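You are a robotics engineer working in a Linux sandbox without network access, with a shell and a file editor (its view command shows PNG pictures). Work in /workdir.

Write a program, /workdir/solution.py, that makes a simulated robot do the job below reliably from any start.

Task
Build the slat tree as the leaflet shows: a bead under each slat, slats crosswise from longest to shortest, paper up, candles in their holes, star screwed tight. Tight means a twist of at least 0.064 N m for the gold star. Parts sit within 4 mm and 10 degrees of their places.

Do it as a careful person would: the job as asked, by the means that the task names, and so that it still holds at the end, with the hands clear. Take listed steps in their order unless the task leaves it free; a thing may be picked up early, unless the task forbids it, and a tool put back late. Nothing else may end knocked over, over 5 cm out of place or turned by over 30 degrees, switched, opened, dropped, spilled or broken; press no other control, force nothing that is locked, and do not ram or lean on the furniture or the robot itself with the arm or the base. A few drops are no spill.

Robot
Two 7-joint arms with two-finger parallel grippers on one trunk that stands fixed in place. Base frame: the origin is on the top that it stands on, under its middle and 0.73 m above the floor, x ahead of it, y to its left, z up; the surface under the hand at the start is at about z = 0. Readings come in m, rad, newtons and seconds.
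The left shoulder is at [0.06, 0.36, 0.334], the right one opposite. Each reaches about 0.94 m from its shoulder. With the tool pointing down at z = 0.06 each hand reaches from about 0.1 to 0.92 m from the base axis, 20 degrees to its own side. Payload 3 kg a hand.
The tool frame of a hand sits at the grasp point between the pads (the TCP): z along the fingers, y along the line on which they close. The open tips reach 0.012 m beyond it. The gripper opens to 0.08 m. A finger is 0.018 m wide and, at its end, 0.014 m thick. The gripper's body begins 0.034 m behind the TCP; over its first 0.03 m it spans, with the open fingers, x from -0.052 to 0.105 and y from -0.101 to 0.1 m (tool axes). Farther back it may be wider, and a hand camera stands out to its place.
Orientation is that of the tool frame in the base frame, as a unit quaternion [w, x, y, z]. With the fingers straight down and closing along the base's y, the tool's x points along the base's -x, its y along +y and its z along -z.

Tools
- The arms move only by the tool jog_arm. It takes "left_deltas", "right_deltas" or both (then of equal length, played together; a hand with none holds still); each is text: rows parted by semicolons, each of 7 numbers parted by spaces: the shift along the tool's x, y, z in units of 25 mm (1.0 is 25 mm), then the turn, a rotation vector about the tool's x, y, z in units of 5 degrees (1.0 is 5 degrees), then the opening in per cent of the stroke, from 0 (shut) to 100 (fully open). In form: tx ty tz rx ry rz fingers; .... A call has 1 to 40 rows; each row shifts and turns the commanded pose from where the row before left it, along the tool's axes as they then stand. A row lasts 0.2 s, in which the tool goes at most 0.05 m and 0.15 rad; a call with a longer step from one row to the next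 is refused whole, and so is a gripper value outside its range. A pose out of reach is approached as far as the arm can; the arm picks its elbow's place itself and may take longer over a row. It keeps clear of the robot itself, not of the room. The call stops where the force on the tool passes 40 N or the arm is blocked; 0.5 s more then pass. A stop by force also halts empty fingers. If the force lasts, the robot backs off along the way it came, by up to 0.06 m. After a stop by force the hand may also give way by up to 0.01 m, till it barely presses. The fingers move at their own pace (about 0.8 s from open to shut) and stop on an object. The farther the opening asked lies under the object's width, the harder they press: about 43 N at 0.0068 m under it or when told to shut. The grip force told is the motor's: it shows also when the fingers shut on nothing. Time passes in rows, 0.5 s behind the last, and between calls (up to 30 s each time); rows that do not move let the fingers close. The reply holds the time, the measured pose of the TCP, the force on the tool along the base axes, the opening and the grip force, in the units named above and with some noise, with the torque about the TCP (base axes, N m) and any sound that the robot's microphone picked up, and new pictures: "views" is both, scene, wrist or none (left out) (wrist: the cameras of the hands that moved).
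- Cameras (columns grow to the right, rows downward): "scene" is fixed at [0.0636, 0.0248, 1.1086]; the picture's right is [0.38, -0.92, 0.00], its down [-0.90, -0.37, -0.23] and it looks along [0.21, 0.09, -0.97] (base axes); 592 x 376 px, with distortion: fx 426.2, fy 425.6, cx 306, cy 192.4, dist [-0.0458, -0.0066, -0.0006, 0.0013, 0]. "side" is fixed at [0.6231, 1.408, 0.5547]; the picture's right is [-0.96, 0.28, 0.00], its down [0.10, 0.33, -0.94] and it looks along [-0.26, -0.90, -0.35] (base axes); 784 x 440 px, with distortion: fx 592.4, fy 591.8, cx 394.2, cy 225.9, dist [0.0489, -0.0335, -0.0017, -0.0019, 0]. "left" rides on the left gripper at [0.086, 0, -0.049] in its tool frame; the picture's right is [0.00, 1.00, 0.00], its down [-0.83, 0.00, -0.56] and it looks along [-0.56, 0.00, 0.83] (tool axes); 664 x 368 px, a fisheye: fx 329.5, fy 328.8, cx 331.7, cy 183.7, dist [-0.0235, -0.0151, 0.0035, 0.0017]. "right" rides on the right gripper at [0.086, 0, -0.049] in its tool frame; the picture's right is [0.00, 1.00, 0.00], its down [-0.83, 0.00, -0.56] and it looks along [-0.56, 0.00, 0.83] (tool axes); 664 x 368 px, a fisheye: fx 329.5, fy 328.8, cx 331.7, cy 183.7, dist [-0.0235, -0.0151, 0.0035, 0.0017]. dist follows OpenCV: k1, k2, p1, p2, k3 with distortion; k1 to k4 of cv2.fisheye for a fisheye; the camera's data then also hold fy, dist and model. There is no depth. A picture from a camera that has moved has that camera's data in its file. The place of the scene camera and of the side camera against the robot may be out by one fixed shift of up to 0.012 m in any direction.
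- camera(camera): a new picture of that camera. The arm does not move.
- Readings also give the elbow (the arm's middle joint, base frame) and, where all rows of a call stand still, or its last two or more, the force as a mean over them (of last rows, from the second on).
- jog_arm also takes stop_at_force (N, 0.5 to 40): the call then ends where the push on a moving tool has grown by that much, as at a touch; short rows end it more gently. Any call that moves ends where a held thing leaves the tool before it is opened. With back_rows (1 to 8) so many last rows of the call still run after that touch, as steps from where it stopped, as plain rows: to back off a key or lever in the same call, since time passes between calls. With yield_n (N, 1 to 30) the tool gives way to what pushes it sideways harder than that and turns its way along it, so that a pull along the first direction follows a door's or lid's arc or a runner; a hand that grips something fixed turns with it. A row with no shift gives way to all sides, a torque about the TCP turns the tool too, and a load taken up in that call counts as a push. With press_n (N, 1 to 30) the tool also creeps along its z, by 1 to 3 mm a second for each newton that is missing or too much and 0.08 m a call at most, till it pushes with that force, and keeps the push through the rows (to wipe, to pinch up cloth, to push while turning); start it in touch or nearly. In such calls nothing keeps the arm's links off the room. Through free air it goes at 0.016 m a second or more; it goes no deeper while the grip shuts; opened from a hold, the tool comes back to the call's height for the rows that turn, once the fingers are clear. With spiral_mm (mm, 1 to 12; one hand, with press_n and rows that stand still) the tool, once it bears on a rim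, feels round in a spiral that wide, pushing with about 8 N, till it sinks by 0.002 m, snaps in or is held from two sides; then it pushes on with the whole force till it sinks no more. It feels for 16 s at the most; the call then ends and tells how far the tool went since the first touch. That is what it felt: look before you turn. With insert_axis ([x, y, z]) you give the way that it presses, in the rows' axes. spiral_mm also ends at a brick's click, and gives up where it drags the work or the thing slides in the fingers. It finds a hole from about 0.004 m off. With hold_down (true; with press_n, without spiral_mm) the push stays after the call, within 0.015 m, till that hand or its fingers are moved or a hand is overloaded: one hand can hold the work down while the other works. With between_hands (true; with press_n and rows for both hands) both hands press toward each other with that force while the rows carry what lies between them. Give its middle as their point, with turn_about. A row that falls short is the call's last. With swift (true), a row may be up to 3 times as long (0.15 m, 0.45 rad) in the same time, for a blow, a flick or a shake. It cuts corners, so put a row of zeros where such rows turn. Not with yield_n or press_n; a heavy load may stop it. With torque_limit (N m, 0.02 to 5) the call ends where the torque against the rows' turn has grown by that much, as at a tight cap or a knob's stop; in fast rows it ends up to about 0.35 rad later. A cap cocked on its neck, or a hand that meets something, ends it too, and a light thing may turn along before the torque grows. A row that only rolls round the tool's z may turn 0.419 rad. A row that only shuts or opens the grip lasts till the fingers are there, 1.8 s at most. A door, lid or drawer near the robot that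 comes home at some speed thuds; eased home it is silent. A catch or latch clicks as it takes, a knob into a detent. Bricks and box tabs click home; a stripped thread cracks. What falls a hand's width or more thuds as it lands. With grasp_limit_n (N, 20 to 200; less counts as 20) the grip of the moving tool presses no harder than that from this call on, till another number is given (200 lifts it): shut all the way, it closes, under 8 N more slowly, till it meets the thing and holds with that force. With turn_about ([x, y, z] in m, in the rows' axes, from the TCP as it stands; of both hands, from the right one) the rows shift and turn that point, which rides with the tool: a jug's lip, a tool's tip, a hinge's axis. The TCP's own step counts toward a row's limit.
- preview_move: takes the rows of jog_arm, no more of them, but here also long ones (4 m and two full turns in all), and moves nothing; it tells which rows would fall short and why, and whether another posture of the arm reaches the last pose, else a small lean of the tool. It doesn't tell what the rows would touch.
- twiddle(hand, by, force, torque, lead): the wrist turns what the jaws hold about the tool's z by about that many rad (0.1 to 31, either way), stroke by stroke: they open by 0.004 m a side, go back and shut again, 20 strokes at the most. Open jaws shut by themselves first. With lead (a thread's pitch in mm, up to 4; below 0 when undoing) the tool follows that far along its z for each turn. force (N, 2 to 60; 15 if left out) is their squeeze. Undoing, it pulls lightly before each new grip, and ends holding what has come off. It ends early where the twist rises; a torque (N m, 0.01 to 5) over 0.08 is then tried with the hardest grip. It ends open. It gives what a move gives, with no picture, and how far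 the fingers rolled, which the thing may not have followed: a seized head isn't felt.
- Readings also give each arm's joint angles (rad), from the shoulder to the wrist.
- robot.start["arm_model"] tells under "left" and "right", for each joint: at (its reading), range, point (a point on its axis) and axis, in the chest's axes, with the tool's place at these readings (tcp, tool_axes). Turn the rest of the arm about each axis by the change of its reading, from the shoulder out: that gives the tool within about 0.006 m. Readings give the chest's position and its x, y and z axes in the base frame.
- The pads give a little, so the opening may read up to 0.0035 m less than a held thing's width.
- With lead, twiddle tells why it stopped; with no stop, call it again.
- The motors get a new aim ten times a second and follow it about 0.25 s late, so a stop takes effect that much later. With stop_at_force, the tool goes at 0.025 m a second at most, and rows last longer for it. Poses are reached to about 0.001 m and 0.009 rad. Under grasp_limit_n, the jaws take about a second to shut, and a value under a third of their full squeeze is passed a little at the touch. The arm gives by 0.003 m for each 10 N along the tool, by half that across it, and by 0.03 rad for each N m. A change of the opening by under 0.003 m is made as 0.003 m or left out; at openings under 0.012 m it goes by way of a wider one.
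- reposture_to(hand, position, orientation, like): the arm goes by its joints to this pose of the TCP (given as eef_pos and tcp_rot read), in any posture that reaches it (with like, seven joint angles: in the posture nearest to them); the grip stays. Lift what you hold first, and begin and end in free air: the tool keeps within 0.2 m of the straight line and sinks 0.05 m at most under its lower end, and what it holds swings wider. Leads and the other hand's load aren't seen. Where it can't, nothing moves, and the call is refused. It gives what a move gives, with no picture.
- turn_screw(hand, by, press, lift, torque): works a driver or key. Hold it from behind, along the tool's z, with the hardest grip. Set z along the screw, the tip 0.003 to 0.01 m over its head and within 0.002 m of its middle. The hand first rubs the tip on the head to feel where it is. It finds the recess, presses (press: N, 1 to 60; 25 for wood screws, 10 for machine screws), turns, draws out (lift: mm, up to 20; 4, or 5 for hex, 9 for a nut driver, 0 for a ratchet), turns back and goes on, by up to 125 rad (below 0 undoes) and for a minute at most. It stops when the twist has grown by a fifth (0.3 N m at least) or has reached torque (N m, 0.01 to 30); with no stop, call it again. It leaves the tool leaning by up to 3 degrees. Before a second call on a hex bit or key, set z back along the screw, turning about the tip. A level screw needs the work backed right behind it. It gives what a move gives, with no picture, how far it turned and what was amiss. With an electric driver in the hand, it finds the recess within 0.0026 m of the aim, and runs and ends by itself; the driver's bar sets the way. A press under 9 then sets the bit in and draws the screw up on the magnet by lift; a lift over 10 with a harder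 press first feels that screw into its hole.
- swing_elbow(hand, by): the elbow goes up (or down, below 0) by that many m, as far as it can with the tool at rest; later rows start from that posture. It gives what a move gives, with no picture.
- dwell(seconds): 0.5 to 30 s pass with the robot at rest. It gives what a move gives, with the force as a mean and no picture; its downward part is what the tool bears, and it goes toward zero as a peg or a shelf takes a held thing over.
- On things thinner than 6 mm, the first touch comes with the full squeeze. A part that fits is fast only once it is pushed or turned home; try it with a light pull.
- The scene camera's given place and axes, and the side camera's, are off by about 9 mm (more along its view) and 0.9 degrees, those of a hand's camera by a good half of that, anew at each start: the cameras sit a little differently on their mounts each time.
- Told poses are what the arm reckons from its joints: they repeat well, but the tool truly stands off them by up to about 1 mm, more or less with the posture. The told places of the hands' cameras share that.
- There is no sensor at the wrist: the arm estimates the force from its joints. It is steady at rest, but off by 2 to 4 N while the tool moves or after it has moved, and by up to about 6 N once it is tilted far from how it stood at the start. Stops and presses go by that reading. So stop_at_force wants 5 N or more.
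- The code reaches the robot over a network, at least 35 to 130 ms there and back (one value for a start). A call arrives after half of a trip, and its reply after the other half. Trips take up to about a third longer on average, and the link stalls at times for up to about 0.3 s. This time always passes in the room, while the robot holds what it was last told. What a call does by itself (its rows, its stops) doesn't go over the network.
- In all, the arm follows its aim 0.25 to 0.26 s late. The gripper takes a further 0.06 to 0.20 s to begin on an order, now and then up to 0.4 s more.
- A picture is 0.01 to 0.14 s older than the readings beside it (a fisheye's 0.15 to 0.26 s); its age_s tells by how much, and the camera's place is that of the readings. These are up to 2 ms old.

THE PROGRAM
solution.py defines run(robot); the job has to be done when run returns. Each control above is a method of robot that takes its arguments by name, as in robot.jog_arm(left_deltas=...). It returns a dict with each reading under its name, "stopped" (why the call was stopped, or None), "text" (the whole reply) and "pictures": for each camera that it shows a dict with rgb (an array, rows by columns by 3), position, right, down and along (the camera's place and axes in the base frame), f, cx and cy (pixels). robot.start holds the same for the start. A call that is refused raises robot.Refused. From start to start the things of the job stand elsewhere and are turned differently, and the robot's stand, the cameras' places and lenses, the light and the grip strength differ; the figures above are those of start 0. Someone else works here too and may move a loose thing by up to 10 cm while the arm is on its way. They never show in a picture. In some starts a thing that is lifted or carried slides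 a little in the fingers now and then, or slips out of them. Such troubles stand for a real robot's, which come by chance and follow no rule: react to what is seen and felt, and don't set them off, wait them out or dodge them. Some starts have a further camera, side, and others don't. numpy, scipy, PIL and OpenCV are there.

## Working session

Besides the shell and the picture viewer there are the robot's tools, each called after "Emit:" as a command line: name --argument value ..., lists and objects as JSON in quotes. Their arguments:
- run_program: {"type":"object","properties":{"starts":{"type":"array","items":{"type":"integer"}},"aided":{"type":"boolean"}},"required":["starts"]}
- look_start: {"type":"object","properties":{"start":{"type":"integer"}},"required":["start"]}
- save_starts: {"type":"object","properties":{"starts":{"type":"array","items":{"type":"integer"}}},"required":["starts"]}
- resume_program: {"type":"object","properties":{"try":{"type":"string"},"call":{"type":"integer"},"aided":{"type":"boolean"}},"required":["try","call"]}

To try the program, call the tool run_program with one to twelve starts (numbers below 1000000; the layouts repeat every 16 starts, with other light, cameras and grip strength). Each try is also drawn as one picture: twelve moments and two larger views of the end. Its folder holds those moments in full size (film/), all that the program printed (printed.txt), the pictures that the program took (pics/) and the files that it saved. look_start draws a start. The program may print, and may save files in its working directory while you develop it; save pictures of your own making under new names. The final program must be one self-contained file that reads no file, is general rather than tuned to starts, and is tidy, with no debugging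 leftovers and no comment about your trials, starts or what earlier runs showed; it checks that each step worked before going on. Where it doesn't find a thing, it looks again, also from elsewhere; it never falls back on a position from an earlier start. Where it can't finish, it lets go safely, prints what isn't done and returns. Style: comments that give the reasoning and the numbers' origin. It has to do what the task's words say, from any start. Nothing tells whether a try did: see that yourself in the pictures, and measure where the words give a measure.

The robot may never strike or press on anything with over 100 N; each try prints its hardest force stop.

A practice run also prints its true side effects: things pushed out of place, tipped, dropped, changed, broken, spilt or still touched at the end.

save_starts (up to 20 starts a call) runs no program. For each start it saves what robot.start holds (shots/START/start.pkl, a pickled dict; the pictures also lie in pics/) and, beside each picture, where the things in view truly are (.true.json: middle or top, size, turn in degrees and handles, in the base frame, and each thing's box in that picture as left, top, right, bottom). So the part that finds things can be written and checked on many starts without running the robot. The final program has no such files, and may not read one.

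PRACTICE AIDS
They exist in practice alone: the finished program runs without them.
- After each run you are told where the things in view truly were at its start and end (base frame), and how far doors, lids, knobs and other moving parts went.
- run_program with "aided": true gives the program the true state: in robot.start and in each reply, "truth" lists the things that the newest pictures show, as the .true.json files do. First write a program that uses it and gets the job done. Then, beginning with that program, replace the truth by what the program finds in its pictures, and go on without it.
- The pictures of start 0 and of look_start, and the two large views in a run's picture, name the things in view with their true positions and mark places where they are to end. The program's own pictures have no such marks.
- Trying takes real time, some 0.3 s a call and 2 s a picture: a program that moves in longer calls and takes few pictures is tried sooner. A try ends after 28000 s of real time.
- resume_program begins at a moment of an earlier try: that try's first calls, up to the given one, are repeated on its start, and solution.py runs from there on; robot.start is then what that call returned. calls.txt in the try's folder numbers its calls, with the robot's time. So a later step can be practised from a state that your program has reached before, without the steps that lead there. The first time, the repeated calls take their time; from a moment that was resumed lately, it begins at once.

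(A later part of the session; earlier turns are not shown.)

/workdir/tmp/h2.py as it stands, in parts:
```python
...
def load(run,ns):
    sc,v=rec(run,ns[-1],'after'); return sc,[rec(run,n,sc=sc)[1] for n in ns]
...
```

```bash
cd /workdir && cat > tmp/f3.py <<'E'
import pickle, numpy as np
np.set_printoptions(precision=2,suppress=True)
O=pickle.load(open('/workdir/tmp/f2.pkl','rb'))
G=[o for o in O if np.abs(o[3]['prior']).max()<6 and o[1]<=1]
print(len(O),len(G))
for k in O[0][3]:
    E=np.array([o[3][k] for o in G]); 
    print('%-6s'%k,'mean',E.mean(0),'sd',E.std(0),'range',E.min(0),E.max(0),'n>1.4:',(np.linalg.norm(E,axis=1)>1.4).sum(),'n>1:',(np.linalg.norm(E,axis=1)>1).sum())
for o in sorted(G,key=lambda o:-np.abs(o[3]['g2']).max())[:12]: print(o[0],o[2],{k:v.round(1).tolist() for k,v in o[3].items() if k in('prior','old','g2','g2lat')})
E
python tmp/f3.py; cat src/60_scene.py
```

```text
127 85
prior  mean [ 1.27 -0.03] sd [0.67 0.53] range [-0.32 -1.35] [2.72 1.17] n>1.4: 42 n>1: 62
ray    mean [ 1.12 -0.03] sd [0.88 0.54] range [-0.93 -1.27] [3.83 1.23] n>1.4: 31 n>1: 57
old    mean [ 0.22 -0.05] sd [0.65 0.55] range [-1.05 -1.4 ] [2.72 1.85] n>1.4: 5 n>1: 15
g2     mean [ 0.97 -0.08] sd [0.92 0.49] range [-0.43 -1.42] [3.59 0.83] n>1.4: 22 n>1: 39
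g3     mean [ 0.98 -0.08] sd [0.99 0.49] range [-0.43 -1.4 ] [4.06 0.83] n>1.4: 22 n>1: 38
g2r6   mean [ 0.99 -0.08] sd [0.94 0.49] range [-0.44 -1.48] [3.86 0.82] n>1.4: 21 n>1: 39
g2t1   mean [ 1.02 -0.1 ] sd [0.98 0.49] range [-0.38 -1.51] [3.7  0.84] n>1.4: 20 n>1: 42
g2lat  mean [ 0.96 -0.09] sd [0.92 0.49] range [-0.39 -1.47] [3.75 0.87] n>1.4: 19 n>1: 39
('045_start322', 406, 2, 1.3) right {'prior': [1.1, 0.7], 'old': [-0.4, 0.8], 'g2': [3.6, 0.7], 'g2lat': [3.6, 0.8]}
('045_start321', 472, 2, 1.5) right {'prior': [1.7, 0.4], 'old': [0.7, 0.3], 'g2': [3.5, 0.2], 'g2lat': [3.8, 0.3]}
('044_start106', 414, 2, 0.6) right {'prior': [2.1, 0.2], 'old': [0.8, -0.1], 'g2': [3.5, -0.1], 'g2lat': [1.4, -0.1]}
('045_start324', 375, 2, 0.9) right {'prior': [1.7, 0.1], 'old': [-0.0, -0.1], 'g2': [3.4, 0.1], 'g2lat': [2.3, 0.2]}
('044_start111', 407, 2, -0.2) right {'prior': [1.1, -0.3], 'old': [0.2, 0.0], 'g2': [3.1, -0.2], 'g2lat': [3.3, -0.1]}
('044_start101', 424, 2, 0.4) right {'prior': [1.1, 0.4], 'old': [-0.2, 0.2], 'g2': [3.0, 0.1], 'g2lat': [3.4, 0.1]}
('045_start327', 392, 2, 1.5) right {'prior': [0.8, -0.4], 'old': [0.0, 0.2], 'g2': [2.9, 0.2], 'g2lat': [1.4, -0.2]}
('045_start323', 431, 3, -0.1) right {'prior': [1.9, 0.1], 'old': [0.6, 0.4], 'g2': [2.8, 0.2], 'g2lat': [3.0, 0.3]}
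('044_start111', 436, 3, -0.2) left {'prior': [1.8, 0.0], 'old': [0.9, -0.2], 'g2': [2.5, -0.3], 'g2lat': [2.7, -0.1]}
('045_start324', 406, 3, -0.5) left {'prior': [1.8, -1.2], 'old': [0.7, -0.8], 'g2': [1.8, -1.1], 'g2lat': [1.5, -1.1]}
('045_start333', 400, 2, -0.6) right {'prior': [1.6, 0.0], 'old': [0.8, 0.4], 'g2': [1.8, 0.3], 'g2lat': [1.7, 0.2]}
('045_start331', 395, 2, 1.5) right {'prior': [1.3, -0.3], 'old': [-0.1, -0.4], 'g2': [1.7, -0.5], 'g2lat': [1.3, -0.4]}


# ---------------------------------------------------------------------------------------------
# Where things are
# ---------------------------------------------------------------------------------------------

MOUNTS = leeway(6, 6, 0.5, 0.5)  # the data sheet's play of a hand camera on its mount
SEATED = leeway(1, 0.7, 1, 3)  # a part's play on the rod


def pinched(hand):
    """The play of a thing between the pads."""
    return leeway((4, 1.2), 3, (hand.load.cant, 10), hand.load.cant, hand.pose)


class Scene:
    """The robot's latest readings and what is known of the things. A thing without a pose is missing."""

    def __init__(self, robot):
        self.robot, self.readings = robot, robot.start
        self.hands = [Hand(name, self) for name in ("left", "right")]
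        self.leaflet, self.foot, self.rack, self.star = Leaflet(), Foot(), Rack(), Star()
        self.beads, self.candles = [Bead() for _ in range(6)], [Candle() for _ in range(6)]
        self.slats = [Slat(length) for length in SLAT_LENGTHS]
        self.everything = [self.foot, self.rack, *self.slats, *self.beads, self.star, *self.candles]
        self.stack = []  # the beads and slats on the rod, from the bottom up
        self.lit = {}  # the candle in each hole, by (slat, socket)
        self.calibrated = False

    def call(self, method, **arguments):
        self.readings = getattr(self.robot, method)(**arguments)
        return self.readings["stopped"]

    def holder(self, thing):
        return next((hand for hand in self.hands if hand.load is thing), None)

    def known(self):
        return [thing for thing in (self.leaflet, *self.everything) if thing.pose is not None]

    def missing(self):
        return [thing for thing in self.everything if thing.pose is None]

    def star_is_on(self):
        return self.star.pose is not None and self.on_rod(self.star, Foot.stud - 0.001)

    def on_rod(self, thing, below):
        local = inv(self.foot.pose) @ thing.pose
        return bool(norm(local[:2, 3]) < 0.004 and local[2, 3] < below)

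    def tree(self):
        parts = [self.foot, *self.stack, *self.lit.values(), *[self.star] * self.star_is_on()]
        return [part for part in parts if not self.holder(part)]

    def spare(self, things):
        """Those that are found and not yet on the tree; first what a hand holds, then the nearest to the tree."""
        things = [thing for thing in things if thing.pose is not None and thing not in self.tree()]
        return sorted(things, key=lambda thing: (not self.holder(thing), norm(thing.place - self.foot.place)))

    def seat(self, level):
        """The place of the stack's part number `level`. The longest slat lies left to right, as the leaflet shows."""
        height = Foot.top + 0.0268 * (level // 2) + (0.0209 if level % 2 else 0.0074)
        return self.foot.pose @ shift(z=height) @ turn("z", 90 + 90 * (level // 2))

    def holes(self):
        return [(slat, socket) for slat in self.slats for socket in slat.sockets]

    def turn_tree(self, by):
        """Notes a turn of so many degrees, clockwise."""
        pivot = pose(self.foot.place)
        for part in self.tree():
            part.pose = pivot @ turn("z", -by) @ inv(pivot) @ part.pose

    def tree_heading(self):
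        """Once all slats are on, they show it better than the rod, which they hide."""
        yaw = heading(self.foot.pose)
        if len(self.stack) < 12:
            return yaw
        return yaw + np.mean([wrap(heading(slat.pose) - yaw, 90) for slat in self.slats])

    def ground(self):
        return moved(self.leaflet.pose, Leaflet.ground)

    def stands(self):
        return [box for hand in self.hands for box in hand.arm.stand]

    def built(self, count=6, candles=False):
        """The solid that so many slats will make on the rod."""
        seats = [(slat, self.seat(2 * i + 1)) for i, slat in enumerate(self.slats[:count])]
        return sum([moved(seat, slat.solid) for slat, seat in seats]
                   + [moved(seat @ pose(socket), Candle.solid)
                      for slat, seat in seats for socket in slat.sockets if candles], [])

    def coming(self, thing):
        """What will be on the tree by the time a loose thing's turn comes, with 6 mm to spare."""
        count = 6
        if thing in self.slats:
            count = self.slats.index(thing)
        elif thing in self.beads:
            count = (len(self.stack) + 1) // 2 + self.spare(self.beads).index(thing)
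        return grown(self.built(count, candles=thing is self.star), 0.006)

    def obstacles(self, skip=()):
        things = [thing for thing in self.known() if thing not in skip and not self.holder(thing)]
        return POLE + moved(self.leaflet.pose, Leaflet.room) + [box for thing in things for box in thing.body()]

    # ----- things in pictures -----

    def confirm(self, thing, views, spread, reach=10):
        """Fits a thing near where it should be. If it doesn't show there, its pose stays as it was."""
        before = thing.pose
        fit([([thing], spread)], views, self.known(), reach)
        found = match([thing], views, self.known())
        if found.share < thing.sure - 0.1 or found.seen < 0.1:
            thing.pose = before
        return thing.pose is not before

    def arrange(self):
        """Sets the tree's parts where its build puts them. Only the star, and a slat's turn in its play, are free."""
        before = self.foot.pose
        self.foot.pose = shift(*before[:2, 3], BOARD) @ turn("z", self.tree_heading())
        if self.star in self.tree():
            place = carry(self.foot.pose @ inv(before), self.star.place)
            self.star.pose = pose(place) @ turn("z", heading(self.star.pose))
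        for level, part in enumerate(self.stack):
            part.pose = pose(self.seat(level)[:3, 3]) @ turn("z", heading(part.pose))
        for (slat, socket), candle in self.lit.items():
            candle.pose = slat.pose @ pose(socket)

    def fit_tree(self, views, groups=(), mounts=(), tilt=0.3):
        """Fits the tree as these pictures show it, arm errors and all; each slat with its candles has a little play."""
        self.arrange()
        parts = self.tree()
        before = [part.pose for part in parts]
        slats = [([slat, *(candle for hole, candle in self.lit.items() if hole[0] is slat)], leeway(0.25, 0.2, tilt, 2))
                 for slat in self.stack[1::2]]
        fit([(parts, leeway(4, 0.7, 0.1, 1)), *slats, *groups], views, self.known(), reach=10, mounts=mounts)
        if match([self.foot, *self.stack], views, self.known()).share < 0.6:
            for part, T in zip(parts, before):
                part.pose = T
            raise Trouble("the tree isn't where it was")

    def choose(self, thing, seeds, views, spread, bar=0.0):
        """Takes the seed from which the thing fits best without lying in something else, if it fits well.

        The bar is below 0 where the thing is expected anyway.
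        """
        best, winner = thing.sure + bar, None
        for thing.pose in seeds:
            fit([([thing], spread)], views, self.known())
            found = match([thing], views, self.known())
            shows = found.seen > min(0.5, thing.glimpse * len(views)) and (found.whole or bar < 0)
            if found.share > best and shows and not self.overlaps(thing):
                best, winner = found.share, thing.pose
                if best > thing.sure + 0.1:
                    break
        thing.pose = winner
        return winner is not None

    def overlaps(self, thing):
        """By more than the solids' coarseness. The rod goes through things, and candles stand in their holes."""
        skip = [thing, self.foot, self.rack, *(self.slats if thing in self.candles else self.candles)]
        if thing in (self.leaflet, self.foot):
            return False
        return solid_gaps(thing.pose[None], thing.solid, self.obstacles(skip) + self.ground())[0] < -0.006

    def propped(self, thing):
        """Whether it touches a neighbour or the board's edge, and so may lean."""
        x, y, _ = carry(inv(self.leaflet.pose) @ thing.pose, thing.points()).T
        inward = np.minimum(x - Leaflet.board[0][0], Leaflet.board[1][1] - np.abs(y))
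        on_edge = inward.min() < 0.005 and inward.max() > -0.005
        return on_edge or solid_gaps(thing.pose[None], thing.solid, self.obstacles([thing]))[0] < 0.002

    def settle(self, thing, views):
        """What lies nearly flat on board or table is taken to lie flat, which makes its place surer."""
        nearly = 1 if self.propped(thing) else 3
        for ground, rest in itertools.product((BOARD, 0), thing.rests):
            normals = (thing.pose @ thing.twins)[:, :3, :3] @ rest[2, :3]
            normal = normals[normals[:, 2].argmax()]
            height = ground + rest[2, 3]
            if angle(normal, UP) < nearly * thing.flat and abs(thing.place[2] - height) < 0.001 * (1 + nearly):
                thing.pose = pose((*thing.place[:2], height), pointing(UP, normal)[:3, :3].T @ thing.pose[:3, :3])
                fit([([thing], STANDING)], views, self.known(), reach=3)
                return STANDING
        return LEANING

    def search(self, thing, views):
        """Poses on board and table where something of the thing's colour and footprint shows."""
        solid = self.obstacles(self.tree() if thing is self.foot and thing.pose is not None else [thing])
        for rest in thing.rests:
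            height = BOARD + carry(rest, thing.outlines[0].points)[:, 2].mean()
            for T in Plan(views, self.leaflet, thing.colour, height, solid).search(thing, rest, 25):
                yield shift(z=BOARD) @ T

    def find_again(self, thing, views):
        """A loose thing, near where it lay or else anywhere in these pictures; unless its place is hidden in them."""
        spread = leeway(20, 2, 6, 30)
        if match([thing], views, self.known()).seen < thing.glimpse + 0.1:
            return
        if not (self.choose(thing, [thing.pose], views, spread, -0.1)
                or self.choose(thing, self.search(thing, views), views, spread)):
            raise Trouble(f"the {thing.name} isn't where it was")
        self.settle(thing, views)

    def find_held(self, hand, views):
        """How a thing sits in the fingers now: it may have slid along the pads, or swung between them."""
        thing, tool = hand.load, hand.pose
        slips = [np.eye(4), *(turn("y", swing) for swing in (12, -12, 25, -25)),
                 *(shift(x / 1000, 0, z / 1000) for x in (0, 8, -8, 16, -16) for z in (0, 6))]
        if not self.choose(thing, (tool @ slip @ hand.grip for slip in slips), views, pinched(hand), -0.1):
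            thing.pose = tool @ hand.grip
            return False
        hand.grip = inv(tool) @ thing.pose
        return True

    def place_tree(self, seeds, views):
        """Moves the foot, with all that is on it, to whichever of the seeds fits best."""
        before, parts = self.foot.pose, self.tree()[1:] if self.foot.pose is not None else []
        local = [inv(before) @ part.pose for part in parts]

        def stand(place):
            self.foot.pose = place
            for part, T in zip(parts, local):
                part.pose = place @ T

        best, winner = 0.5, before
        for seed in seeds:
            stand(seed)
            fit([([self.foot, *parts], STANDING)], views, self.known())
            share = match([self.foot, *parts], views, self.known()).share
            if share > best + 0.01:
                best, winner = share, self.foot.pose
        stand(winner)
        if winner is before:
            raise Trouble("the tree's foot isn't to be seen")

    def tree_seeds(self, views):
        """Slats hide the foot, so once there are any, the two longest are searched at their own heights."""
        slats = self.stack[1::2]
        for slat in slats[:2]:
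            for T in Plan(views, self.leaflet, slat.colour, slat.place[2] + 0.006, []).search(slat, np.eye(4), 3):
                yaw = heading(self.foot.pose) + wrap(heading(T) - heading(slat.pose), 180)
                yield shift(*T[:2, 3], BOARD) @ turn("z", yaw)
        for place in list(self.search(self.foot, views))[:3] if not slats else ():
            yield from (place @ turn("z", yaw) for yaw in (0, 30, -30))

    def find_foot(self, views):
        """If the tree has been moved, its parts have gone along. The rod's square repeats every 90 degrees."""
        if self.foot.pose is not None:
            with contextlib.suppress(Trouble):
                return self.fit_tree(views)
        self.place_tree(list(self.tree_seeds(views)), views)
        if not self.stack[1:]:
            self.foot.pose = pose(self.foot.place) @ turn("z", wrap(heading(self.foot.pose), 90))

    def other_places(self, thing):
        """Where a missing thing may be apart from the ground: on the rod, or in a hole."""
        if isinstance(thing, Candle):
            racked = [] if self.rack.pose is None else [self.rack.pose @ shift(x, 0, 0.0005) for x in Rack.sockets]
            return racked + [shift(z=z) @ slat.pose @ pose(socket) for slat, socket in self.holes() for z in (0, 0.005)
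                             if slat in self.stack]
        if thing is self.star and len(self.stack) == 12:
            return [self.foot.pose @ shift(z=z) @ turn("z", yaw) for z in (0.2, 0.205) for yaw in range(0, 180, 20)]
        if thing in self.next_parts():
            seat = self.seat(len(self.stack))
            rod_end = shift(z=BOARD + Foot.shoulder - seat[2, 3]) @ seat
            jammed = [rod_end @ turn("y", tilt) for tilt in range(-30, 31, 6)]
            return [shift(z=z) @ seat for z in np.arange(0, BOARD + Foot.stud + 0.01 - seat[2, 3], 0.012)] + jammed
        return []

    def next_parts(self):
        level = len(self.stack)
        return [] if level == 12 else [self.slats[level // 2]] if level % 2 else self.beads

    def review(self, views):
        """Checks each loose thing, and searches for the missing. A candle stays in its hole unless plainly gone."""
        self.find_foot(views)
        shown = {hole: match([candle], views, self.known()) for hole, candle in self.lit.items()}
        self.lit = {hole: self.lit[hole] for hole, found in shown.items() if found.share > 0.3 or found.seen < 1}
        fixed = [self.foot, *self.stack, *self.lit.values()]
        free = [thing for thing in self.everything if thing not in fixed and not self.holder(thing)]
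        spreads = {self.rack: STANDING, **dict.fromkeys(self.candles, UPRIGHT)}
        doubts = {}
        for thing in free:
            doubts[thing] = [] if thing.pose is None else [thing.pose]
            self.choose(thing, doubts[thing], views, spreads.get(thing, LEANING), bar=0.1)
        for thing in free:
            bar = -0.1 * (thing in self.candles)
            if thing.pose is None and not self.choose(thing, self.other_places(thing), views, UPRIGHT, bar):
                seeds = itertools.chain(doubts[thing], self.search(thing, views))
                self.choose(thing, seeds, views, STANDING if thing is self.rack else LEANING)
        lying = [thing for thing in self.spare(free) if thing not in (self.rack, *self.candles)]
        groups = [([thing], self.settle(thing, views)) for thing in lying]
        if not self.calibrated:
            self.calibrated = True
            groups.append(([self.foot], STANDING))
            fit(groups, views, self.known(), reach=4, mounts=[(hand.camera, MOUNTS) for hand in self.hands])
            self.review(views + [view for hand in self.hands for view in self.calibrate_closely(hand, groups)])
        self.take_stock()

    def take_stock(self):
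        """Counts as placed what is within the task's 4 mm and 10 degrees of its place."""
        seat = self.seat(len(self.stack))
        for part in self.spare(self.next_parts()):
            turned = 0 if isinstance(part, Bead) else abs(wrap(heading(part.pose) - heading(seat), 180))
            tilted = angle(part.pose[:3, 2], UP)
            if norm(part.place - seat[:3, 3]) < 0.004 and max(tilted, turned) < 10 and not self.holder(part):
                self.stack.append(part)
                break
        for (slat, socket), candle in itertools.product(self.holes(), self.spare(self.candles)):
            if slat in self.stack and not self.holder(candle) and angle(candle.pose[:3, 2], UP) < 10:
                off = candle.place - carry(slat.pose, socket)
                if norm(off[:2]) < 0.004 and abs(off[2]) < 0.008:  # the job presses home what stands high
                    self.lit[slat, socket] = candle

    # ----- looking around -----

    def fit_leaflet(self, seed, views):
        """Along with the cameras' mounts, from their told places."""
        for hand in self.hands:
            hand.camera.correction[:] = np.eye(4)
        self.leaflet.pose = seed
        for reach in (24, 10):
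            fit([([self.leaflet], STANDING)], views, reach=reach, mounts=[(hand.camera, MOUNTS) for hand in self.hands])
        return match([self.leaflet], views)

    def leaflet_seeds(self, view):
        shifts = np.array(list(itertools.product(np.arange(-0.12, 0.14, 0.008), np.arange(-0.16, 0.16, 0.008), [0])))
        for y in (-0.3, 0, 0.3):
            self.leaflet.pose = shift(0.5, view.pose[1, 3] + y, BOARD)
            yield sweep(self.leaflet, view, shifts)

    def find_leaflet(self):
        """The leaflet tells where board and walls are. Till then the hands stay high, the elbows over the shoulders."""
        for hand in self.hands:
            hand.move(shift(z=0.42 - hand.pose[2, 3]) @ hand.pose, step=0.04)
        views = []
        for x, y in ((0.34, 0.35), (0.42, 0.18), (0.46, 0.34)):
            for hand in self.hands:
                hand.reposture(hand.arm.postures((shift(x, hand.side * y, 0.42) @ downward())[None])[0][0, 0])
                views.append(hand.look())
            seeds = [seed for view in views for seed in self.leaflet_seeds(view)]
            found = self.fit_leaflet(max(seeds, key=lambda seed: np.prod(self.fit_leaflet(seed, views)[:2])), views)
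            if found.share > Leaflet.sure and found.seen > 0.5:
                return views
        self.leaflet.pose = None
        raise Trouble("the leaflet isn't to be seen")

    def calibrate(self, views):
        """A first fit of the cameras' mounts, on the leaflet; and their colour casts, by the board's middle colour."""
        self.fit_leaflet(self.leaflet.pose, views)
        grid = itertools.product(np.arange(-0.33, 0, 0.02), np.arange(-0.42, 0.42, 0.02), [0])
        board = carry(self.leaflet.pose, list(grid))
        for hand in self.hands:
            seen = [(view, view.project(board)) for view in views if view.camera is hand.camera]
            colours = np.concatenate([view.read(pixels)[view.shows(pixels)] for view, pixels in seen])
            hand.camera.tint[:] *= np.median(colours / colours[:, 1:2], axis=0)

    def calibrate_closely(self, hand, groups):
        """Over the rod only the wrist rolls: the arm's own errors stay the same, and near and far things both show."""
        over = hand.over(self.foot.place + 0.245 * UP)
        middle, views = (hand.arm.low[6] + hand.arm.high[6]) / 2, []
        hand.other.park()
        for roll in (-2.1, 0, 2.1) if over else ():
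            if hand.travel(np.r_[over.posture[:6], middle + roll]):
                views.append(hand.look())
        if len(views) == 3:
            fit(groups, views, self.known(), reach=5, mounts=[(hand.camera, leeway(1.5, 1.5, 0.3, 0.3))])
        return views

    def survey(self):
        """Each hand looks at its half of the board from four sides; then, for what is missing, from elsewhere."""
        views = self.find_leaflet() if self.leaflet.pose is None else []
        rounds = ([(-0.2, 0.2, 0.42, *side) for side in ((0, 30), (80, 10), (160, 20), (-80, 25))],
                  [(-0.4, 0.1, 0.4, 0, 40), (-0.4, 0.45, 0.4, 0, 30),
                   (0, 0.42, 0.38, 40, 20), (-0.17, 0.08, 0.36, 90, -10)])
        for looks in rounds:
            for hand in self.hands:
                hand.other.park()
                for x, y, distance, yaw, lean in looks:
                    target = carry(self.leaflet.pose, (x, hand.side * y, 0))
                    views.append(hand.look_at(target, distance, hand.side * yaw, lean))
            views = [view for view in views if view]
            if not self.calibrated:
                self.calibrate(views)
            self.review(views)
            if not self.missing():
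                return
```

```bash
cd /workdir && cat >> tmp/f3.py <<'E'
print()
def rep(name,E):
    E=np.array(E); print('%-22s'%name,'mean %.2f sd %.2f'%(E.mean(),E.std()),'range %.1f %.1f'%(E.min(),E.max()),'n>1.4',(abs(E)>1.4).sum(),'n>1',(abs(E)>1).sum())
X={k:np.array([o[3][k][0] for o in G]) for k in O[0][3]}
rep('old',X['old']); rep('prior-1.27',X['prior']-1.27)
rep('min(old,g2)',np.minimum(X['old'],X['g2']))
rep('min(old,ray)',np.minimum(X['old'],X['ray']))
rep('min(old,prior)',np.minimum(X['old'],X['prior']))
rep('median3',np.median([X['old'],X['g2']-.6,X['prior']-1.2],axis=0))
for o in sorted(G,key=lambda o:-np.abs(o[3]['old'][0]))[:8]: print(o[0],o[2],{k:v.round(1).tolist() for k,v in o[3].items() if k in('prior','ray','old','g2')})
print('rest'); 
for o in O:
    if o not in G if False else not any(o is g for g in G): print(o[0],o[1],o[2],{k:v.round(1).tolist() for k,v in o[3].items() if k in('prior','old','g2')})
E
python tmp/f3.py | tail -n +21 | cut -c1-200
```

```text
('045_start331', 395, 2, 1.5) right {'prior': [1.3, -0.3], 'old': [-0.1, -0.4], 'g2': [1.7, -0.5], 'g2lat': [1.3, -0.4]}

old                    mean 0.22 sd 0.65 range -1.0 2.7 n>1.4 4 n>1 6
prior-1.27             mean -0.00 sd 0.67 range -1.6 1.4 n>1.4 3 n>1 10
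min(old,g2)            mean 0.15 sd 0.49 range -1.0 1.4 n>1.4 0 n>1 4
min(old,ray)           mean 0.14 sd 0.53 range -1.0 2.3 n>1.4 1 n>1 3
min(old,prior)         mean 0.16 sd 0.52 range -1.0 1.8 n>1.4 2 n>1 5
median3                mean 0.10 sd 0.47 range -1.0 0.9 n>1.4 0 n>1 1
('045_start333', 430, 3, 9.5) left {'prior': [1.7, 0.5], 'ray': [0.4, 0.4], 'old': [2.7, 1.3], 'g2': [1.2, 0.2]}
('045_start321', 501, 3, 9.1) left {'prior': [1.2, -1.4], 'ray': [2.3, -1.3], 'old': [2.6, -1.4], 'g2': [0.8, -1.4]}
('044_start96', 409, 3, 0.8) left {'prior': [1.8, 1.0], 'ray': [0.9, 1.0], 'old': [2.1, 1.9], 'g2': [1.4, 0.6]}
('045_start326', 503, 2, 0.4) right {'prior': [0.3, -0.4], 'ray': [0.9, -0.4], 'old': [1.5, 0.4], 'g2': [0.1, -0.5]}
('045_start322', 436, 3, -0.2) left {'prior': [1.6, -0.6], 'ray': [2.2, -0.5], 'old': [1.2, -0.5], 'g2': [1.0, -0.7]}
('045_start323', 377, 1, 0.2) left {'prior': [0.6, 0.6], 'ray': [0.4, 0.6], 'old': [-1.0, 0.4], 'g2': [-0.4, 0.4]}
('044_start104', 549, 3, 1.3) left {'prior': [1.7, 0.1], 'ray': [2.1, 0.1], 'old': [1.0, -0.1], 'g2': [1.5, -0.4]}
('045_start328', 661, 3, 1.2) left {'prior': [1.8, 0.0], 'ray': [2.2, 0.1], 'old': [0.9, 0.7], 'g2': [1.2, 0.5]}
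rest
('044_start101', 477, 4, -0.1) 0 right {'prior': [-29.2, -7.4], 'old': [-29.8, -7.8], 'g2': [-29.3, -7.8]}
('044_start101', 502, 5, -0.1) 4 right {'prior': [-30.8, 6.1], 'old': [-32.3, 6.0], 'g2': [-31.9, 6.1]}
('044_start103', 614, 4, -0.2) 1 right {'prior': [-29.8, -6.6], 'old': [-30.9, -7.1], 'g2': [-30.6, -7.3]}
('044_start103', 655, 5, 0.5) 0 left {'prior': [-28.8, -4.7], 'old': [-29.3, -4.5], 'g2': [-29.1, -4.6]}
('044_start104', 589, 4, -0.0) 2 right {'prior': [-29.5, -7.1], 'old': [-30.4, -7.4], 'g2': [-29.9, -7.3]}
('044_start104', 618, 5, 0.2) 1 left {'prior': [-29.8, -7.4], 'old': [-30.2, -7.7], 'g2': [-29.8, -7.8]}
('044_start105', 513, 4, -0.3) 1 left {'prior': [-29.8, -5.6], 'old': [-29.1, -6.3], 'g2': [-29.0, -6.3]}
('044_start105', 540, 5, -0.1) 1 right {'prior': [-30.0, -6.6], 'old': [-30.7, -7.1], 'g2': [-30.3, -6.8]}
('044_start106', 483, 4, -0.5) 3 right {'prior': [-30.1, 7.1], 'old': [-32.6, 7.0], 'g2': [-32.0, 6.8]}
('044_start106', 544, 5, -0.1) 1 right {'prior': [-29.5, -7.6], 'old': [-30.9, -8.0], 'g2': [-30.0, -8.0]}
('044_start107', 532, 0, 8.1) 0 left {'prior': [304.6, 55.1], 'old': [307.4, 55.4], 'g2': [308.1, 55.3]}
('044_start111', 462, 4, 0.4) 1 right {'prior': [-30.2, -6.3], 'old': [-31.1, -6.1], 'g2': [-30.6, -6.2]}
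('044_start111', 486, 5, 0.8) 0 right {'prior': [-29.7, -6.6], 'old': [-30.8, -6.7], 'g2': [-30.5, -6.7]}
('044_start96', 435, 4, 1.0) 0 right {'prior': [-29.1, -8.3], 'old': [-30.5, -9.0], 'g2': [-29.0, -9.0]}
('044_start96', 462, 5, 0.4) 2 left {'prior': [-30.2, 5.9], 'old': [-31.5, 5.8], 'g2': [-29.4, 5.9]}
('044_start99', 456, 4, 1.4) 0 right {'prior': [-30.0, -7.2], 'old': [-30.4, -7.2], 'g2': [-29.7, -7.4]}
('044_start99', 482, 5, 0.2) 2 right {'prior': [-30.2, 6.9], 'old': [-30.3, 6.9], 'g2': [-29.5, 7.1]}
('045_start321', 520, 3, -0.2) 2 left {'prior': [-2.6, -0.4], 'old': [-0.5, -0.4], 'g2': [-0.3, -0.6]}
('045_start321', 546, 4, 1.1) 1 right {'prior': [-29.5, -6.5], 'old': [-31.1, -6.9], 'g2': [-30.0, -6.8]}
('045_start321', 587, 5, 0.8) 2 left {'prior': [-30.2, -5.9], 'old': [-31.2, -6.6], 'g2': [-30.8, -6.5]}
('045_start322', 461, 4, -0.1) 1 right {'prior': [-29.6, -9.6], 'old': [-31.3, -10.0], 'g2': [-29.4, -9.9]}
('045_start322', 486, 5, 1.3) 1 right {'prior': [-30.5, 6.4], 'old': [-32.9, 6.9], 'g2': [-29.9, 6.9]}
('045_start323', 455, 4, 0.2) 1 right {'prior': [-29.2, -5.6], 'old': [-29.0, -6.0], 'g2': [-29.4, -5.7]}
('045_start323', 484, 5, 1.1) 1 right {'prior': [-30.4, -8.7], 'old': [-31.0, -8.5], 'g2': [-30.8, -8.7]}
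('045_start324', 432, 4, 1.1) 0 right {'prior': [-28.9, -6.4], 'old': [-28.8, -6.9], 'g2': [-29.9, -7.0]}
('045_start324', 464, 5, 0.4) 4 left {'prior': [-31.5, -6.8], 'old': [-32.6, -6.7], 'g2': [-32.2, -6.6]}
('045_start326', 586, 4, -0.1) 3 right {'prior': [-29.9, -9.0], 'old': [-31.7, -8.7], 'g2': [-30.9, -8.9]}
('045_start326', 611, 5, 0.4) 0 right {'prior': [-29.2, 3.8], 'old': [-30.2, 3.6], 'g2': [-29.7, 3.6]}
('045_start327', 447, 4, 1.4) 1 right {'prior': [-29.0, -5.2], 'old': [-30.5, -5.4], 'g2': [-30.1, -5.6]}
('045_start327', 488, 5, 0.4) 2 left {'prior': [-28.9, -6.2], 'old': [-30.3, -6.5], 'g2': [-29.7, -6.4]}
('045_start328', 701, 4, 1.5) 2 right {'prior': [-29.4, 11.6], 'old': [-30.3, 11.7], 'g2': [-29.0, 11.9]}
('045_start328', 730, 5, -0.5) 1 left {'prior': [-30.1, -2.2], 'old': [-30.5, -2.3], 'g2': [-30.0, -2.3]}
('045_start329', 474, 4, 0.3) 1 left {'prior': [-29.6, 4.0], 'old': [-31.1, 3.5], 'g2': [-30.7, 3.8]}
('045_start329', 501, 5, 1.2) 0 right {'prior': [-29.3, -9.7], 'old': [-30.0, -10.1], 'g2': [-29.7, -10.1]}
('045_start331', 450, 4, -0.5) 2 right {'prior': [-30.5, -5.7], 'old': [-31.3, -6.2], 'g2': [-31.0, -6.3]}
('045_start331', 491, 5, -0.2) 1 left {'prior': [-29.4, -7.5], 'old': [-30.2, -7.3], 'g2': [-30.0, -7.4]}
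('045_start332', 425, 4, 0.8) 0 right {'prior': [-28.9, -6.5], 'old': [-30.2, -6.3], 'g2': [-30.2, -6.7]}
('045_start332', 449, 5, -0.1) 2 right {'prior': [-31.3, -6.6], 'old': [-32.9, -7.5], 'g2': [-32.5, -7.2]}
('045_start333', 475, 4, 1.7) 1 right {'prior': [-29.6, -6.5], 'old': [-31.2, -6.5], 'g2': [-30.5, -6.6]}
('045_start333', 499, 5, 1.0) 2 right {'prior': [-29.3, -6.6], 'old': [-30.2, -7.1], 'g2': [-29.8, -7.0]}
('045_start334', 466, 4, 0.0) 1 right {'prior': [-30.3, -5.9], 'old': [-32.0, -5.7], 'g2': [-31.5, -5.8]}
('045_start334', 490, 5, 1.6) 2 right {'prior': [-29.2, 6.6], 'old': [-30.3, 6.3], 'g2': [-30.1, 6.7]}
```

```bash
cd /workdir && ls runs | tail -30 | tr '\n' ' '; ls runs/046_start409; cat runs/046_start409/printed.txt; cat tmp/d3.py; cat tmp/kin.py | head -120; cat src/40_arm.py | sed -n 1,50p
```

```text
044_start107 044_start108 044_start111 044_start118 044_start96 044_start99 045_start321 045_start322 045_start323 045_start324 045_start326 045_start327 045_start328 045_start329 045_start331 045_start332 045_start333 045_start334 046_start400 046_start402 046_start404 046_start405 046_start406 046_start407 046_start408 046_start409 046_start410 046_start411 046_start412 046_start415 calls.txt
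film
film.png
pics
printed.txt
solution.py
Looking again: the fingers missed the bead
Looking again: the bead is out of both hands' reach
Looking again: the bead is out of both hands' reach
Looking again: the bead is out of both hands' reach
Looking again: the bead is out of both hands' reach
Looking again: the bead is out of both hands' reach
Looking again: the bead is out of both hands' reach
Looking again: the bead is out of both hands' reach
Looking again: the bead is out of both hands' reach
Not done: 9 beads and slats aren't on the rod; 6 candles aren't in their holes; the star isn't screwed tight
# d3.py run.start/call | stuckN ... : dry run one step from a recorded state
exec(open('/workdir/tmp/kin.py').read().replace("sys.argv[0].endswith('kin.py')","False"))
VERB=True
for a in sys.argv[1:]:
    sc=stuck(int(a[5:])) if a.startswith('stuck') else ckpt(a.split('/')[0].replace('.','_start'),int(a.split('/')[1]))
    sc.readings=dict(sc.readings); sc.robot=Kin(sc); job=Job(sc); job.pressed=set(sc.lit); t0=time.time(); print(a)
    try: job.step()
    except Trouble as e: print('  TROUBLE',e)
    print('  %.0fs'%(time.time()-t0))
# kinematic dry run of the job with perfect vision:  kin.py [-v] layouts...
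exec(open('/workdir/tmp/layouts.py').read())
import types,traceback
VERB='-v' in sys.argv; OUT=[]
def say(*a):
    OUT.append(' '.join(map(str,a)))
    if VERB: print(*a,flush=True)
class Kin:
    class Refused(Exception): pass
    def __init__(s,sc): s.w=max(h.width*bool(h.load) for h in sc.hands)-.001; s.sc=sc; s.t=0; s.start=sc.robot.start; s.last=None
    def check(s,h,q,what):
        sc=s.sc; T=h.arm.tools(q); skip=[t for t in sc.known() if solid_gaps(T,fingers(0),t.body()).min()<.002 or t is s.last]
        solid=sc.obstacles(skip)+moved(h.other.pose,PALM)
        g=[solid_gaps(T,PALM,sc.obstacles()+sc.ground()+h.arm.stand+moved(h.other.pose,PALM)).min(),h.arm_gaps(q,fingers(h.gap),solid,h.other.q).min()+.01,solid_gaps(T,fingers(h.gap),solid).min()]
        if h.load: g.append(solid_gaps(T,moved(h.grip,h.load.solid),sc.obstacles([sc.foot,sc.rack]+sc.stack*(not isinstance(h.load,(Slat,Bead))))).min()+.002)
        if min(g)<0: say('   HIT',what,h.name,np.array(g)*1000,T[-1,:3,3])
    def reposture_to(s,hand,position,orientation,like):
        h=s.sc.hands[hand=='right']; q=np.array(like); s.t+=.8+1.4*np.abs(q-h.q).max(); place(h,q); return s.ret()
    def jog_arm(s,views=None,**k):
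        for h in s.sc.hands:
            rows=k.get(h.name+'_deltas')
            if not rows: continue
            rows=np.array([r.split() for r in rows.split(';')],float); T=h.pose; q=h.q[None]; Q=[]
            if len(rows)>40: say('   ROWS',len(rows))
            for r in rows:
                if norm(r[3:6])*np.radians(5)>(.419 if norm(r[[0,1,2,3,4]])<1e-4 else .15) or norm(r[:3])>2: say('   LONGROW',r); break
            for r in rows:
                T=T@twist(np.r_[r[:3]*.025,np.radians(r[3:6]*5)]); q,ok=h.arm.solve(q,T[None],rounds=6); Q.append(q[0])
            if not ok[0]: say('   SHORT',h.name,'%.0fmm'%(1000*apart(h.arm.tools(q)[0],T)[0]),sys._getframe(3).f_code.co_name,T[:3,3])
            s.check(h,np.array(Q),'jog'); place(h,q[0]); s.t+=.55+.2*len(rows); s.sc.readings[h.name+'_finger_gap']=max(rows[-1,6]*.0008,s.w if h.load or s.taking else 0)
        return s.ret()
    def dwell(s,seconds): s.t+=seconds+.3; return s.ret()
    def ret(s): s.sc.readings['stopped']=None; return s.sc.readings
Kin.w=0; Kin.taking=False
def wrapm(cls,name,f):
    g=getattr(cls,name); setattr(cls,name,lambda s,*a,**k:f(g,s,*a,**k))
def take(g,h,thing,grasp):
    r=h.scene.robot; r.w=grasp.width-.001; r.taking=True; r.last=thing; x=g(h,thing,grasp); r.taking=False
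    say('  take',thing.name,h.name[0],'lean %.0f'%angle(-h.pose[:3,2],UP),'cost %.1f'%grasp.cost); return x
wrapm(Hand,'take',take)
Hand.look=lambda h:(h.scene.call('dwell',seconds=1),types.SimpleNamespace(blockers=[],camera=h.camera,pose=h.pose@CAMERA))[1]
Scene.choose=lambda s,t,seeds,*a,**k:True; Scene.find_again=lambda *a:None; Scene.find_held=lambda *a:True; Scene.confirm=lambda *a,**k:True
Scene.fit_tree=lambda s,*a,**k:s.arrange()
def fit(*a,**k): pass
def noted(name):
    def f(g,s,*a,**k):
        t=time.time(); say('  ==',name,*[getattr(getattr(x,'load',x),'name','') for x in a if isinstance(x,(Hand,Thing))]); return g(s,*a,**k)
    return f
for n in ('hand_over','push'): wrapm(Fetcher,n,noted(n))
def lay(g,s,h,*a,**k):
    t=h.load; g(s,h,*a,**k); low=min(carry(t.pose,o.points)[:,2].min() for o in t.outlines); t.pose=shift(z=BOARD-low)@t.pose; say('  == laid',t.name,(t.place-s.scene.leaflet.place)*1000)
wrapm(Fetcher,'lay_aside',lay)
def watch(g,s,*a,**k):
    r=g(s,*a,**k)
    if not r: say('   NOWATCH')
    return r
wrapm(Job,'watch',watch)
if '-w' in sys.argv: wrapm(Job,'sight',lambda g,s,h,watched=False:g(s,h,not isinstance(h.load,Candle)))
if os.path.exists('/workdir/tmp/kinx.py'): exec(open('/workdir/tmp/kinx.py').read())
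def dry(l,sc=None):
    del OUT[:]; sc=sc or layout(l); sc.robot=Kin(sc); job=Job(sc); t0=time.process_time()
    try:
        while job.undone():
            say('STEP',len(sc.stack),len(sc.lit),'cpu %.0f'%(time.process_time()-t0)); job.step()
        for h in sc.hands: h.park()
    except Trouble as e: say('  TROUBLE at',len(sc.stack),len(sc.lit),e); pickle.dump(dump_state(sc),open('/workdir/tmp/stuck%d.pkl'%l,'wb'))
    except Exception: say('  CRASH',traceback.format_exc()[-700:])
    print(l,'t=%.0f cpu=%.0f'%(sc.robot.t,time.process_time()-t0),'|'.join(' '.join(x.split()) for x in OUT if not x.startswith('STEP') and not (x.startswith('  take') and float(x.split()[-1])<4)),flush=True)
def stuck(l):
    sc=Scene(FakeRobot(l)); load_state(sc,pickle.load(open('/workdir/tmp/stuck%d.pkl'%l,'rb'))); return sc
if __name__=='__main__' and sys.argv[0].endswith('kin.py'):
    for l in [int(a) for a in sys.argv[1:] if a[0]!='-']: dry(l)


# ---------------------------------------------------------------------------------------------
# The arms' kinematics and shape
# ---------------------------------------------------------------------------------------------

# The hand in its tool frame, from the data sheet and from pictures taken with the other hand:
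# body, the box on its -x side, the camera's stalk and the camera on its +x side.
PALM = (block((-0.021, 0.021), (-0.101, 0.101), (-0.06, -0.034))
        + block((-0.032, 0.032), (-0.104, 0.102), (-0.13, -0.06))
        + block((-0.052, -0.02), (-0.017, 0.017), (-0.078, -0.041))
        + block((-0.04, 0.04), (-0.007, 0.007), (-0.007, 0.007), shift(0.06, 0, -0.072) @ turn("y", -24))
        + block((-0.016, 0.016), (-0.017, 0.017), (-0.028, 0.002), shift(0.086, 0, -0.049) @ turn("y", -34)))
SWEEP = drum(0.11, (-0.13, -0.034))  # what it passes through while the wrist rolls


def fingers(gap):
    solid = []
    for side in (-1, 1):
        solid += block((-0.009, 0.009), sorted((side * gap / 2, side * (gap / 2 + 0.014))), (-0.008, TIP))
        solid += block((-0.011, 0.011), sorted((side * (gap / 2 + 0.004), side * (gap / 2 + 0.026))), (-0.034, -0.008))
    return solid


class Arm:
    """Joint axes from the robot's own model, with balls around the links."""

    def __init__(self, name, start):
        model = start["arm_model"][name]
        chest = pose(start["chest position"], np.array(start["chest axes"]).T)
        self.name = name
        self.zero = np.array(model["at"])
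        self.low, self.high = np.array(model["range"]).T
        self.low[3] = 0.75  # the elbow is straight at 0.47; this keeps 7 mm of reach in hand
        self.points = carry(chest, model["point"])
        self.axes = unit(np.array(model["axis"]) @ chest[:3, :3].T)
        self.tool = chest @ pose(model["tcp"], Rotation.from_matrix(np.array(model["tool_axes"]).T).as_matrix())
        self.shoulder = self.points[1]
        self.sense = np.sign(self.axes[0, 2])  # the left arm counts its rolling joints the other way

        # Link sizes as the scene camera shows them. The forearm passes the wrist on one side.
        p, a, z = self.points, self.axes, self.tool[:3, 2]
        upper, fore = unit(p[2] - p[1]), a[4] * np.sign(a[4] @ (p[4] - p[3]))
        balls = [(0, p[1] - d * UP, 0.058) for d in (0.1, 0.16)]
        balls += [(0, p[1] + d * a[1], 0.062) for d in (-0.07, 0, 0.07)]
        balls += [(0, p[1] - 0.075 * UP - 0.045 * self.sense * a[1], 0.058)]
        balls += [(1, p[1] + d * upper, 0.06) for d in (0.1, 0.17, 0.24, 0.3)]
        balls += [(3, p[3] + d * a[3], 0.06) for d in (-0.055, 0, 0.055)]
        balls += [(3, p[4] - d * fore, 0.06) for d in (0.33, 0.27, 0.21)]
        balls += [(4, p[4] - d * fore + 0.08 * self.sense * a[5], 0.04) for d in (0.15, 0.11, 0.06)]
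```

```bash
cd /workdir && cat tmp/pics.py; grep -n "" runs/046_start409/calls.txt | sed -n 85,150p | cut -c1-170; ls runs/046_start409/pics | sed -n 25,60p | tr '\n' ' '; cat tmp/layouts.py
```

```text
import sys,cv2,numpy as np,glob
ims=[]
for a in sys.argv[1:]:
    r,n=a.split('/'); f=glob.glob('/workdir/runs/%s/pics/%03d_*.png'%(r.replace('.','_start'),int(n)))[0]
    im=cv2.imread(f); cv2.putText(im,a+f[-9:-4],(5,15),0,.5,(0,255,255)); ims.append(im)
while len(ims)%2: ims.append(0*ims[0])
cv2.imwrite('/workdir/tmp/a.png',np.vstack([np.hstack(ims[i:i+2]) for i in range(0,len(ims),2)]))
85:85 208.5 s jog_arm
86:86 211.1 s reposture_to
87:87 213.8 s reposture_to
88:88 214.9 s dwell
89:89 215.0 s camera
90:90 215.9 s jog_arm
91:91 221.3 s jog_arm
92:92 222.4 s jog_arm
93:93 224.0 s jog_arm
94:94 226.7 s reposture_to
95:95 228.8 s reposture_to
96:96 230.0 s jog_arm
97:97 231.1 s dwell
98:98 231.2 s camera
99:99 232.7 s jog_arm
100:100 236.7 s jog_arm
101:101 237.6 s jog_arm
102:102 239.6 s jog_arm
103:103 240.7 s dwell
104:104 240.8 s camera
105:105 244.3 s reposture_to
106:106 245.9 s reposture_to
107:107 247.0 s dwell
108:108 247.1 s camera
109:109 248.0 s jog_arm
110:110 253.3 s jog_arm
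111:111 255.0 s jog_arm
112:112 256.4 s jog_arm
113:113 257.8 s jog_arm
114:114 259.6 s reposture_to
115:115 262.1 s reposture_to
116:116 263.2 s dwell
117:117 263.2 s camera
118:118 265.9 s reposture_to
119:119 266.9 s dwell
120:120 267.0 s camera
121:121 269.1 s reposture_to
122:122 270.2 s dwell
123:123 270.3 s camera
124:124 275.4 s reposture_to
125:125 276.5 s dwell
126:126 276.6 s camera
127:127 281.2 s reposture_to
128:128 283.1 s reposture_to
129:129 285.1 s reposture_to
130:130 286.2 s dwell
131:131 286.3 s camera
132:132 293.0 s reposture_to
133:133 294.1 s dwell
134:134 294.2 s camera
135:135 296.8 s reposture_to
136:136 297.9 s dwell
137:137 298.0 s camera
138:138 301.7 s reposture_to
139:139 302.8 s dwell
140:140 302.9 s camera
141:141 314.1 s reposture_to
142:142 316.6 s reposture_to
143:143 317.7 s dwell
144:144 317.8 s camera
145:145 318.6 s jog_arm
146:146 324.2 s jog_arm
147:147 325.7 s jog_arm
148:148 327.3 s jog_arm
149:149 329.9 s reposture_to
150:150 331.3 s reposture_to
039_right.json 039_right.png 043_right.json 043_right.png 052_left.json 052_left.png 056_left.json 056_left.png 060_left.json 060_left.png 068_right.json 068_right.png 071_right.json 071_right.png 075_right.json 075_right.png 082_right.json 082_right.png 094_right.json 094_right.png 101_right.json 101_right.png 109_left.json 109_left.png 119_left.json 119_left.png 126_left.json 126_left.png 130_left.json 130_left.png 140_left.json 140_left.png 144_left.json 144_left.png 147_left.json 147_left.png exec(open('/workdir/tmp/v.py').read())
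import os
def layout(l):
    """scene after the first survey"""
    s={3:51,8:136,9:153,10:170,11:187,12:204,13:221,14:238,15:255}.get(l); run='030_start%d'%s if s else {0:'028_start0',1:'028_start17'}.get(l)
    sc=Scene(FakeRobot(l))
    if run:
        ck=pickle.load(open('/workdir/runs/%s/ck.pkl'%run,'rb')); load_state(sc,ck[min(ck)])
    else:
        for t,p in zip([sc.leaflet]+sc.everything,pickle.load(open('/workdir/tmp/S%d.pkl'%(17*l),'rb'))): t.pose=p
    sc.readings=dict(sc.readings)
    for h in sc.hands: place(h,h.rest)
    return sc
def place(h,q):
    T=h.arm.tools(q[None])[0]; h.scene.readings.update({h.name+'_eef_pos':T[:3,3],h.name+'_tcp_rot':np.roll(Rotation.from_matrix(T[:3,:3]).as_quat(),1),h.name+'_joint angles':q})
def topview(sc,name='',extra=()):
    im=np.full((330,520,3),255,np.uint8); L=inv(sc.leaflet.pose); px=lambda P:np.int32(np.c_[260-500*P[:,1],110-500*P[:,0]]*16)
    C=np.array(list(itertools.product((-1,1),repeat=3)))
    for solid,col in [(sc.ground()[:1],(200,200,200)),(POLE+sc.hands[0].arm.stand+sc.hands[1].arm.stand,(90,90,90))]+[(t.body(),tuple(int(130*c) for c in COLOURS[t.colour][::-1]) if t.colour!='white' else (200,100,0)) for t in sc.known()]+list(extra):
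        for T,h in solid: cv2.polylines(im,[cv2.convexHull(px(carry(L@T,C*h)))],True,col,1,cv2.LINE_AA,4)
    cv2.putText(im,name,(5,20),0,.6,(0,0,0)); return im
```

```bash
cd /workdir && ls runs/046_start409/pics/*.png | xargs -n1 basename | tr '\n' ' '; python tmp/pics.py 046.409/94 046.409/101 046.409/109 046.409/119 046.409/140 046.409/144
```

```text
000_left.png 000_right.png 000_scene.png 000_side.png 005_left.png 009_right.png 014_left.png 017_left.png 021_left.png 025_left.png 032_right.png 036_right.png 039_right.png 043_right.png 052_left.png 056_left.png 060_left.png 068_right.png 071_right.png 075_right.png 082_right.png 094_right.png 101_right.png 109_left.png 119_left.png 126_left.png 130_left.png 140_left.png 144_left.png 147_left.png 150_left.png 156_right.png 159_right.png 163_right.png 166_right.png 171_right.png 181_right.png 185_left.png 194_right.png 201_left.png 204_left.png 207_left.png 211_left.png 216_right.png 219_right.png 223_right.png 226_right.png 233_left.png 236_left.png 239_left.png 242_left.png 248_right.png 251_right.png 254_right.png 257_right.png 264_left.png 267_left.png 270_left.png 273_left.png 279_right.png 282_right.png 285_right.png 288_right.png 295_left.png 298_left.png 301_left.png 304_left.png 309_right.png 313_right.png 316_right.png 319_right.png 326_left.png 329_left.png 332_left.png 335_left.png 340_right.png 344_right.png 347_right.png 350_right.png 357_left.png 360_left.png 363_left.png 366_left.png 371_right.png 374_right.png 378_right.png 381_right.png 388_left.png 391_left.png 394_left.png 397_left.png 402_right.png 405_right.png 408_right.png 411_right.png 
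```

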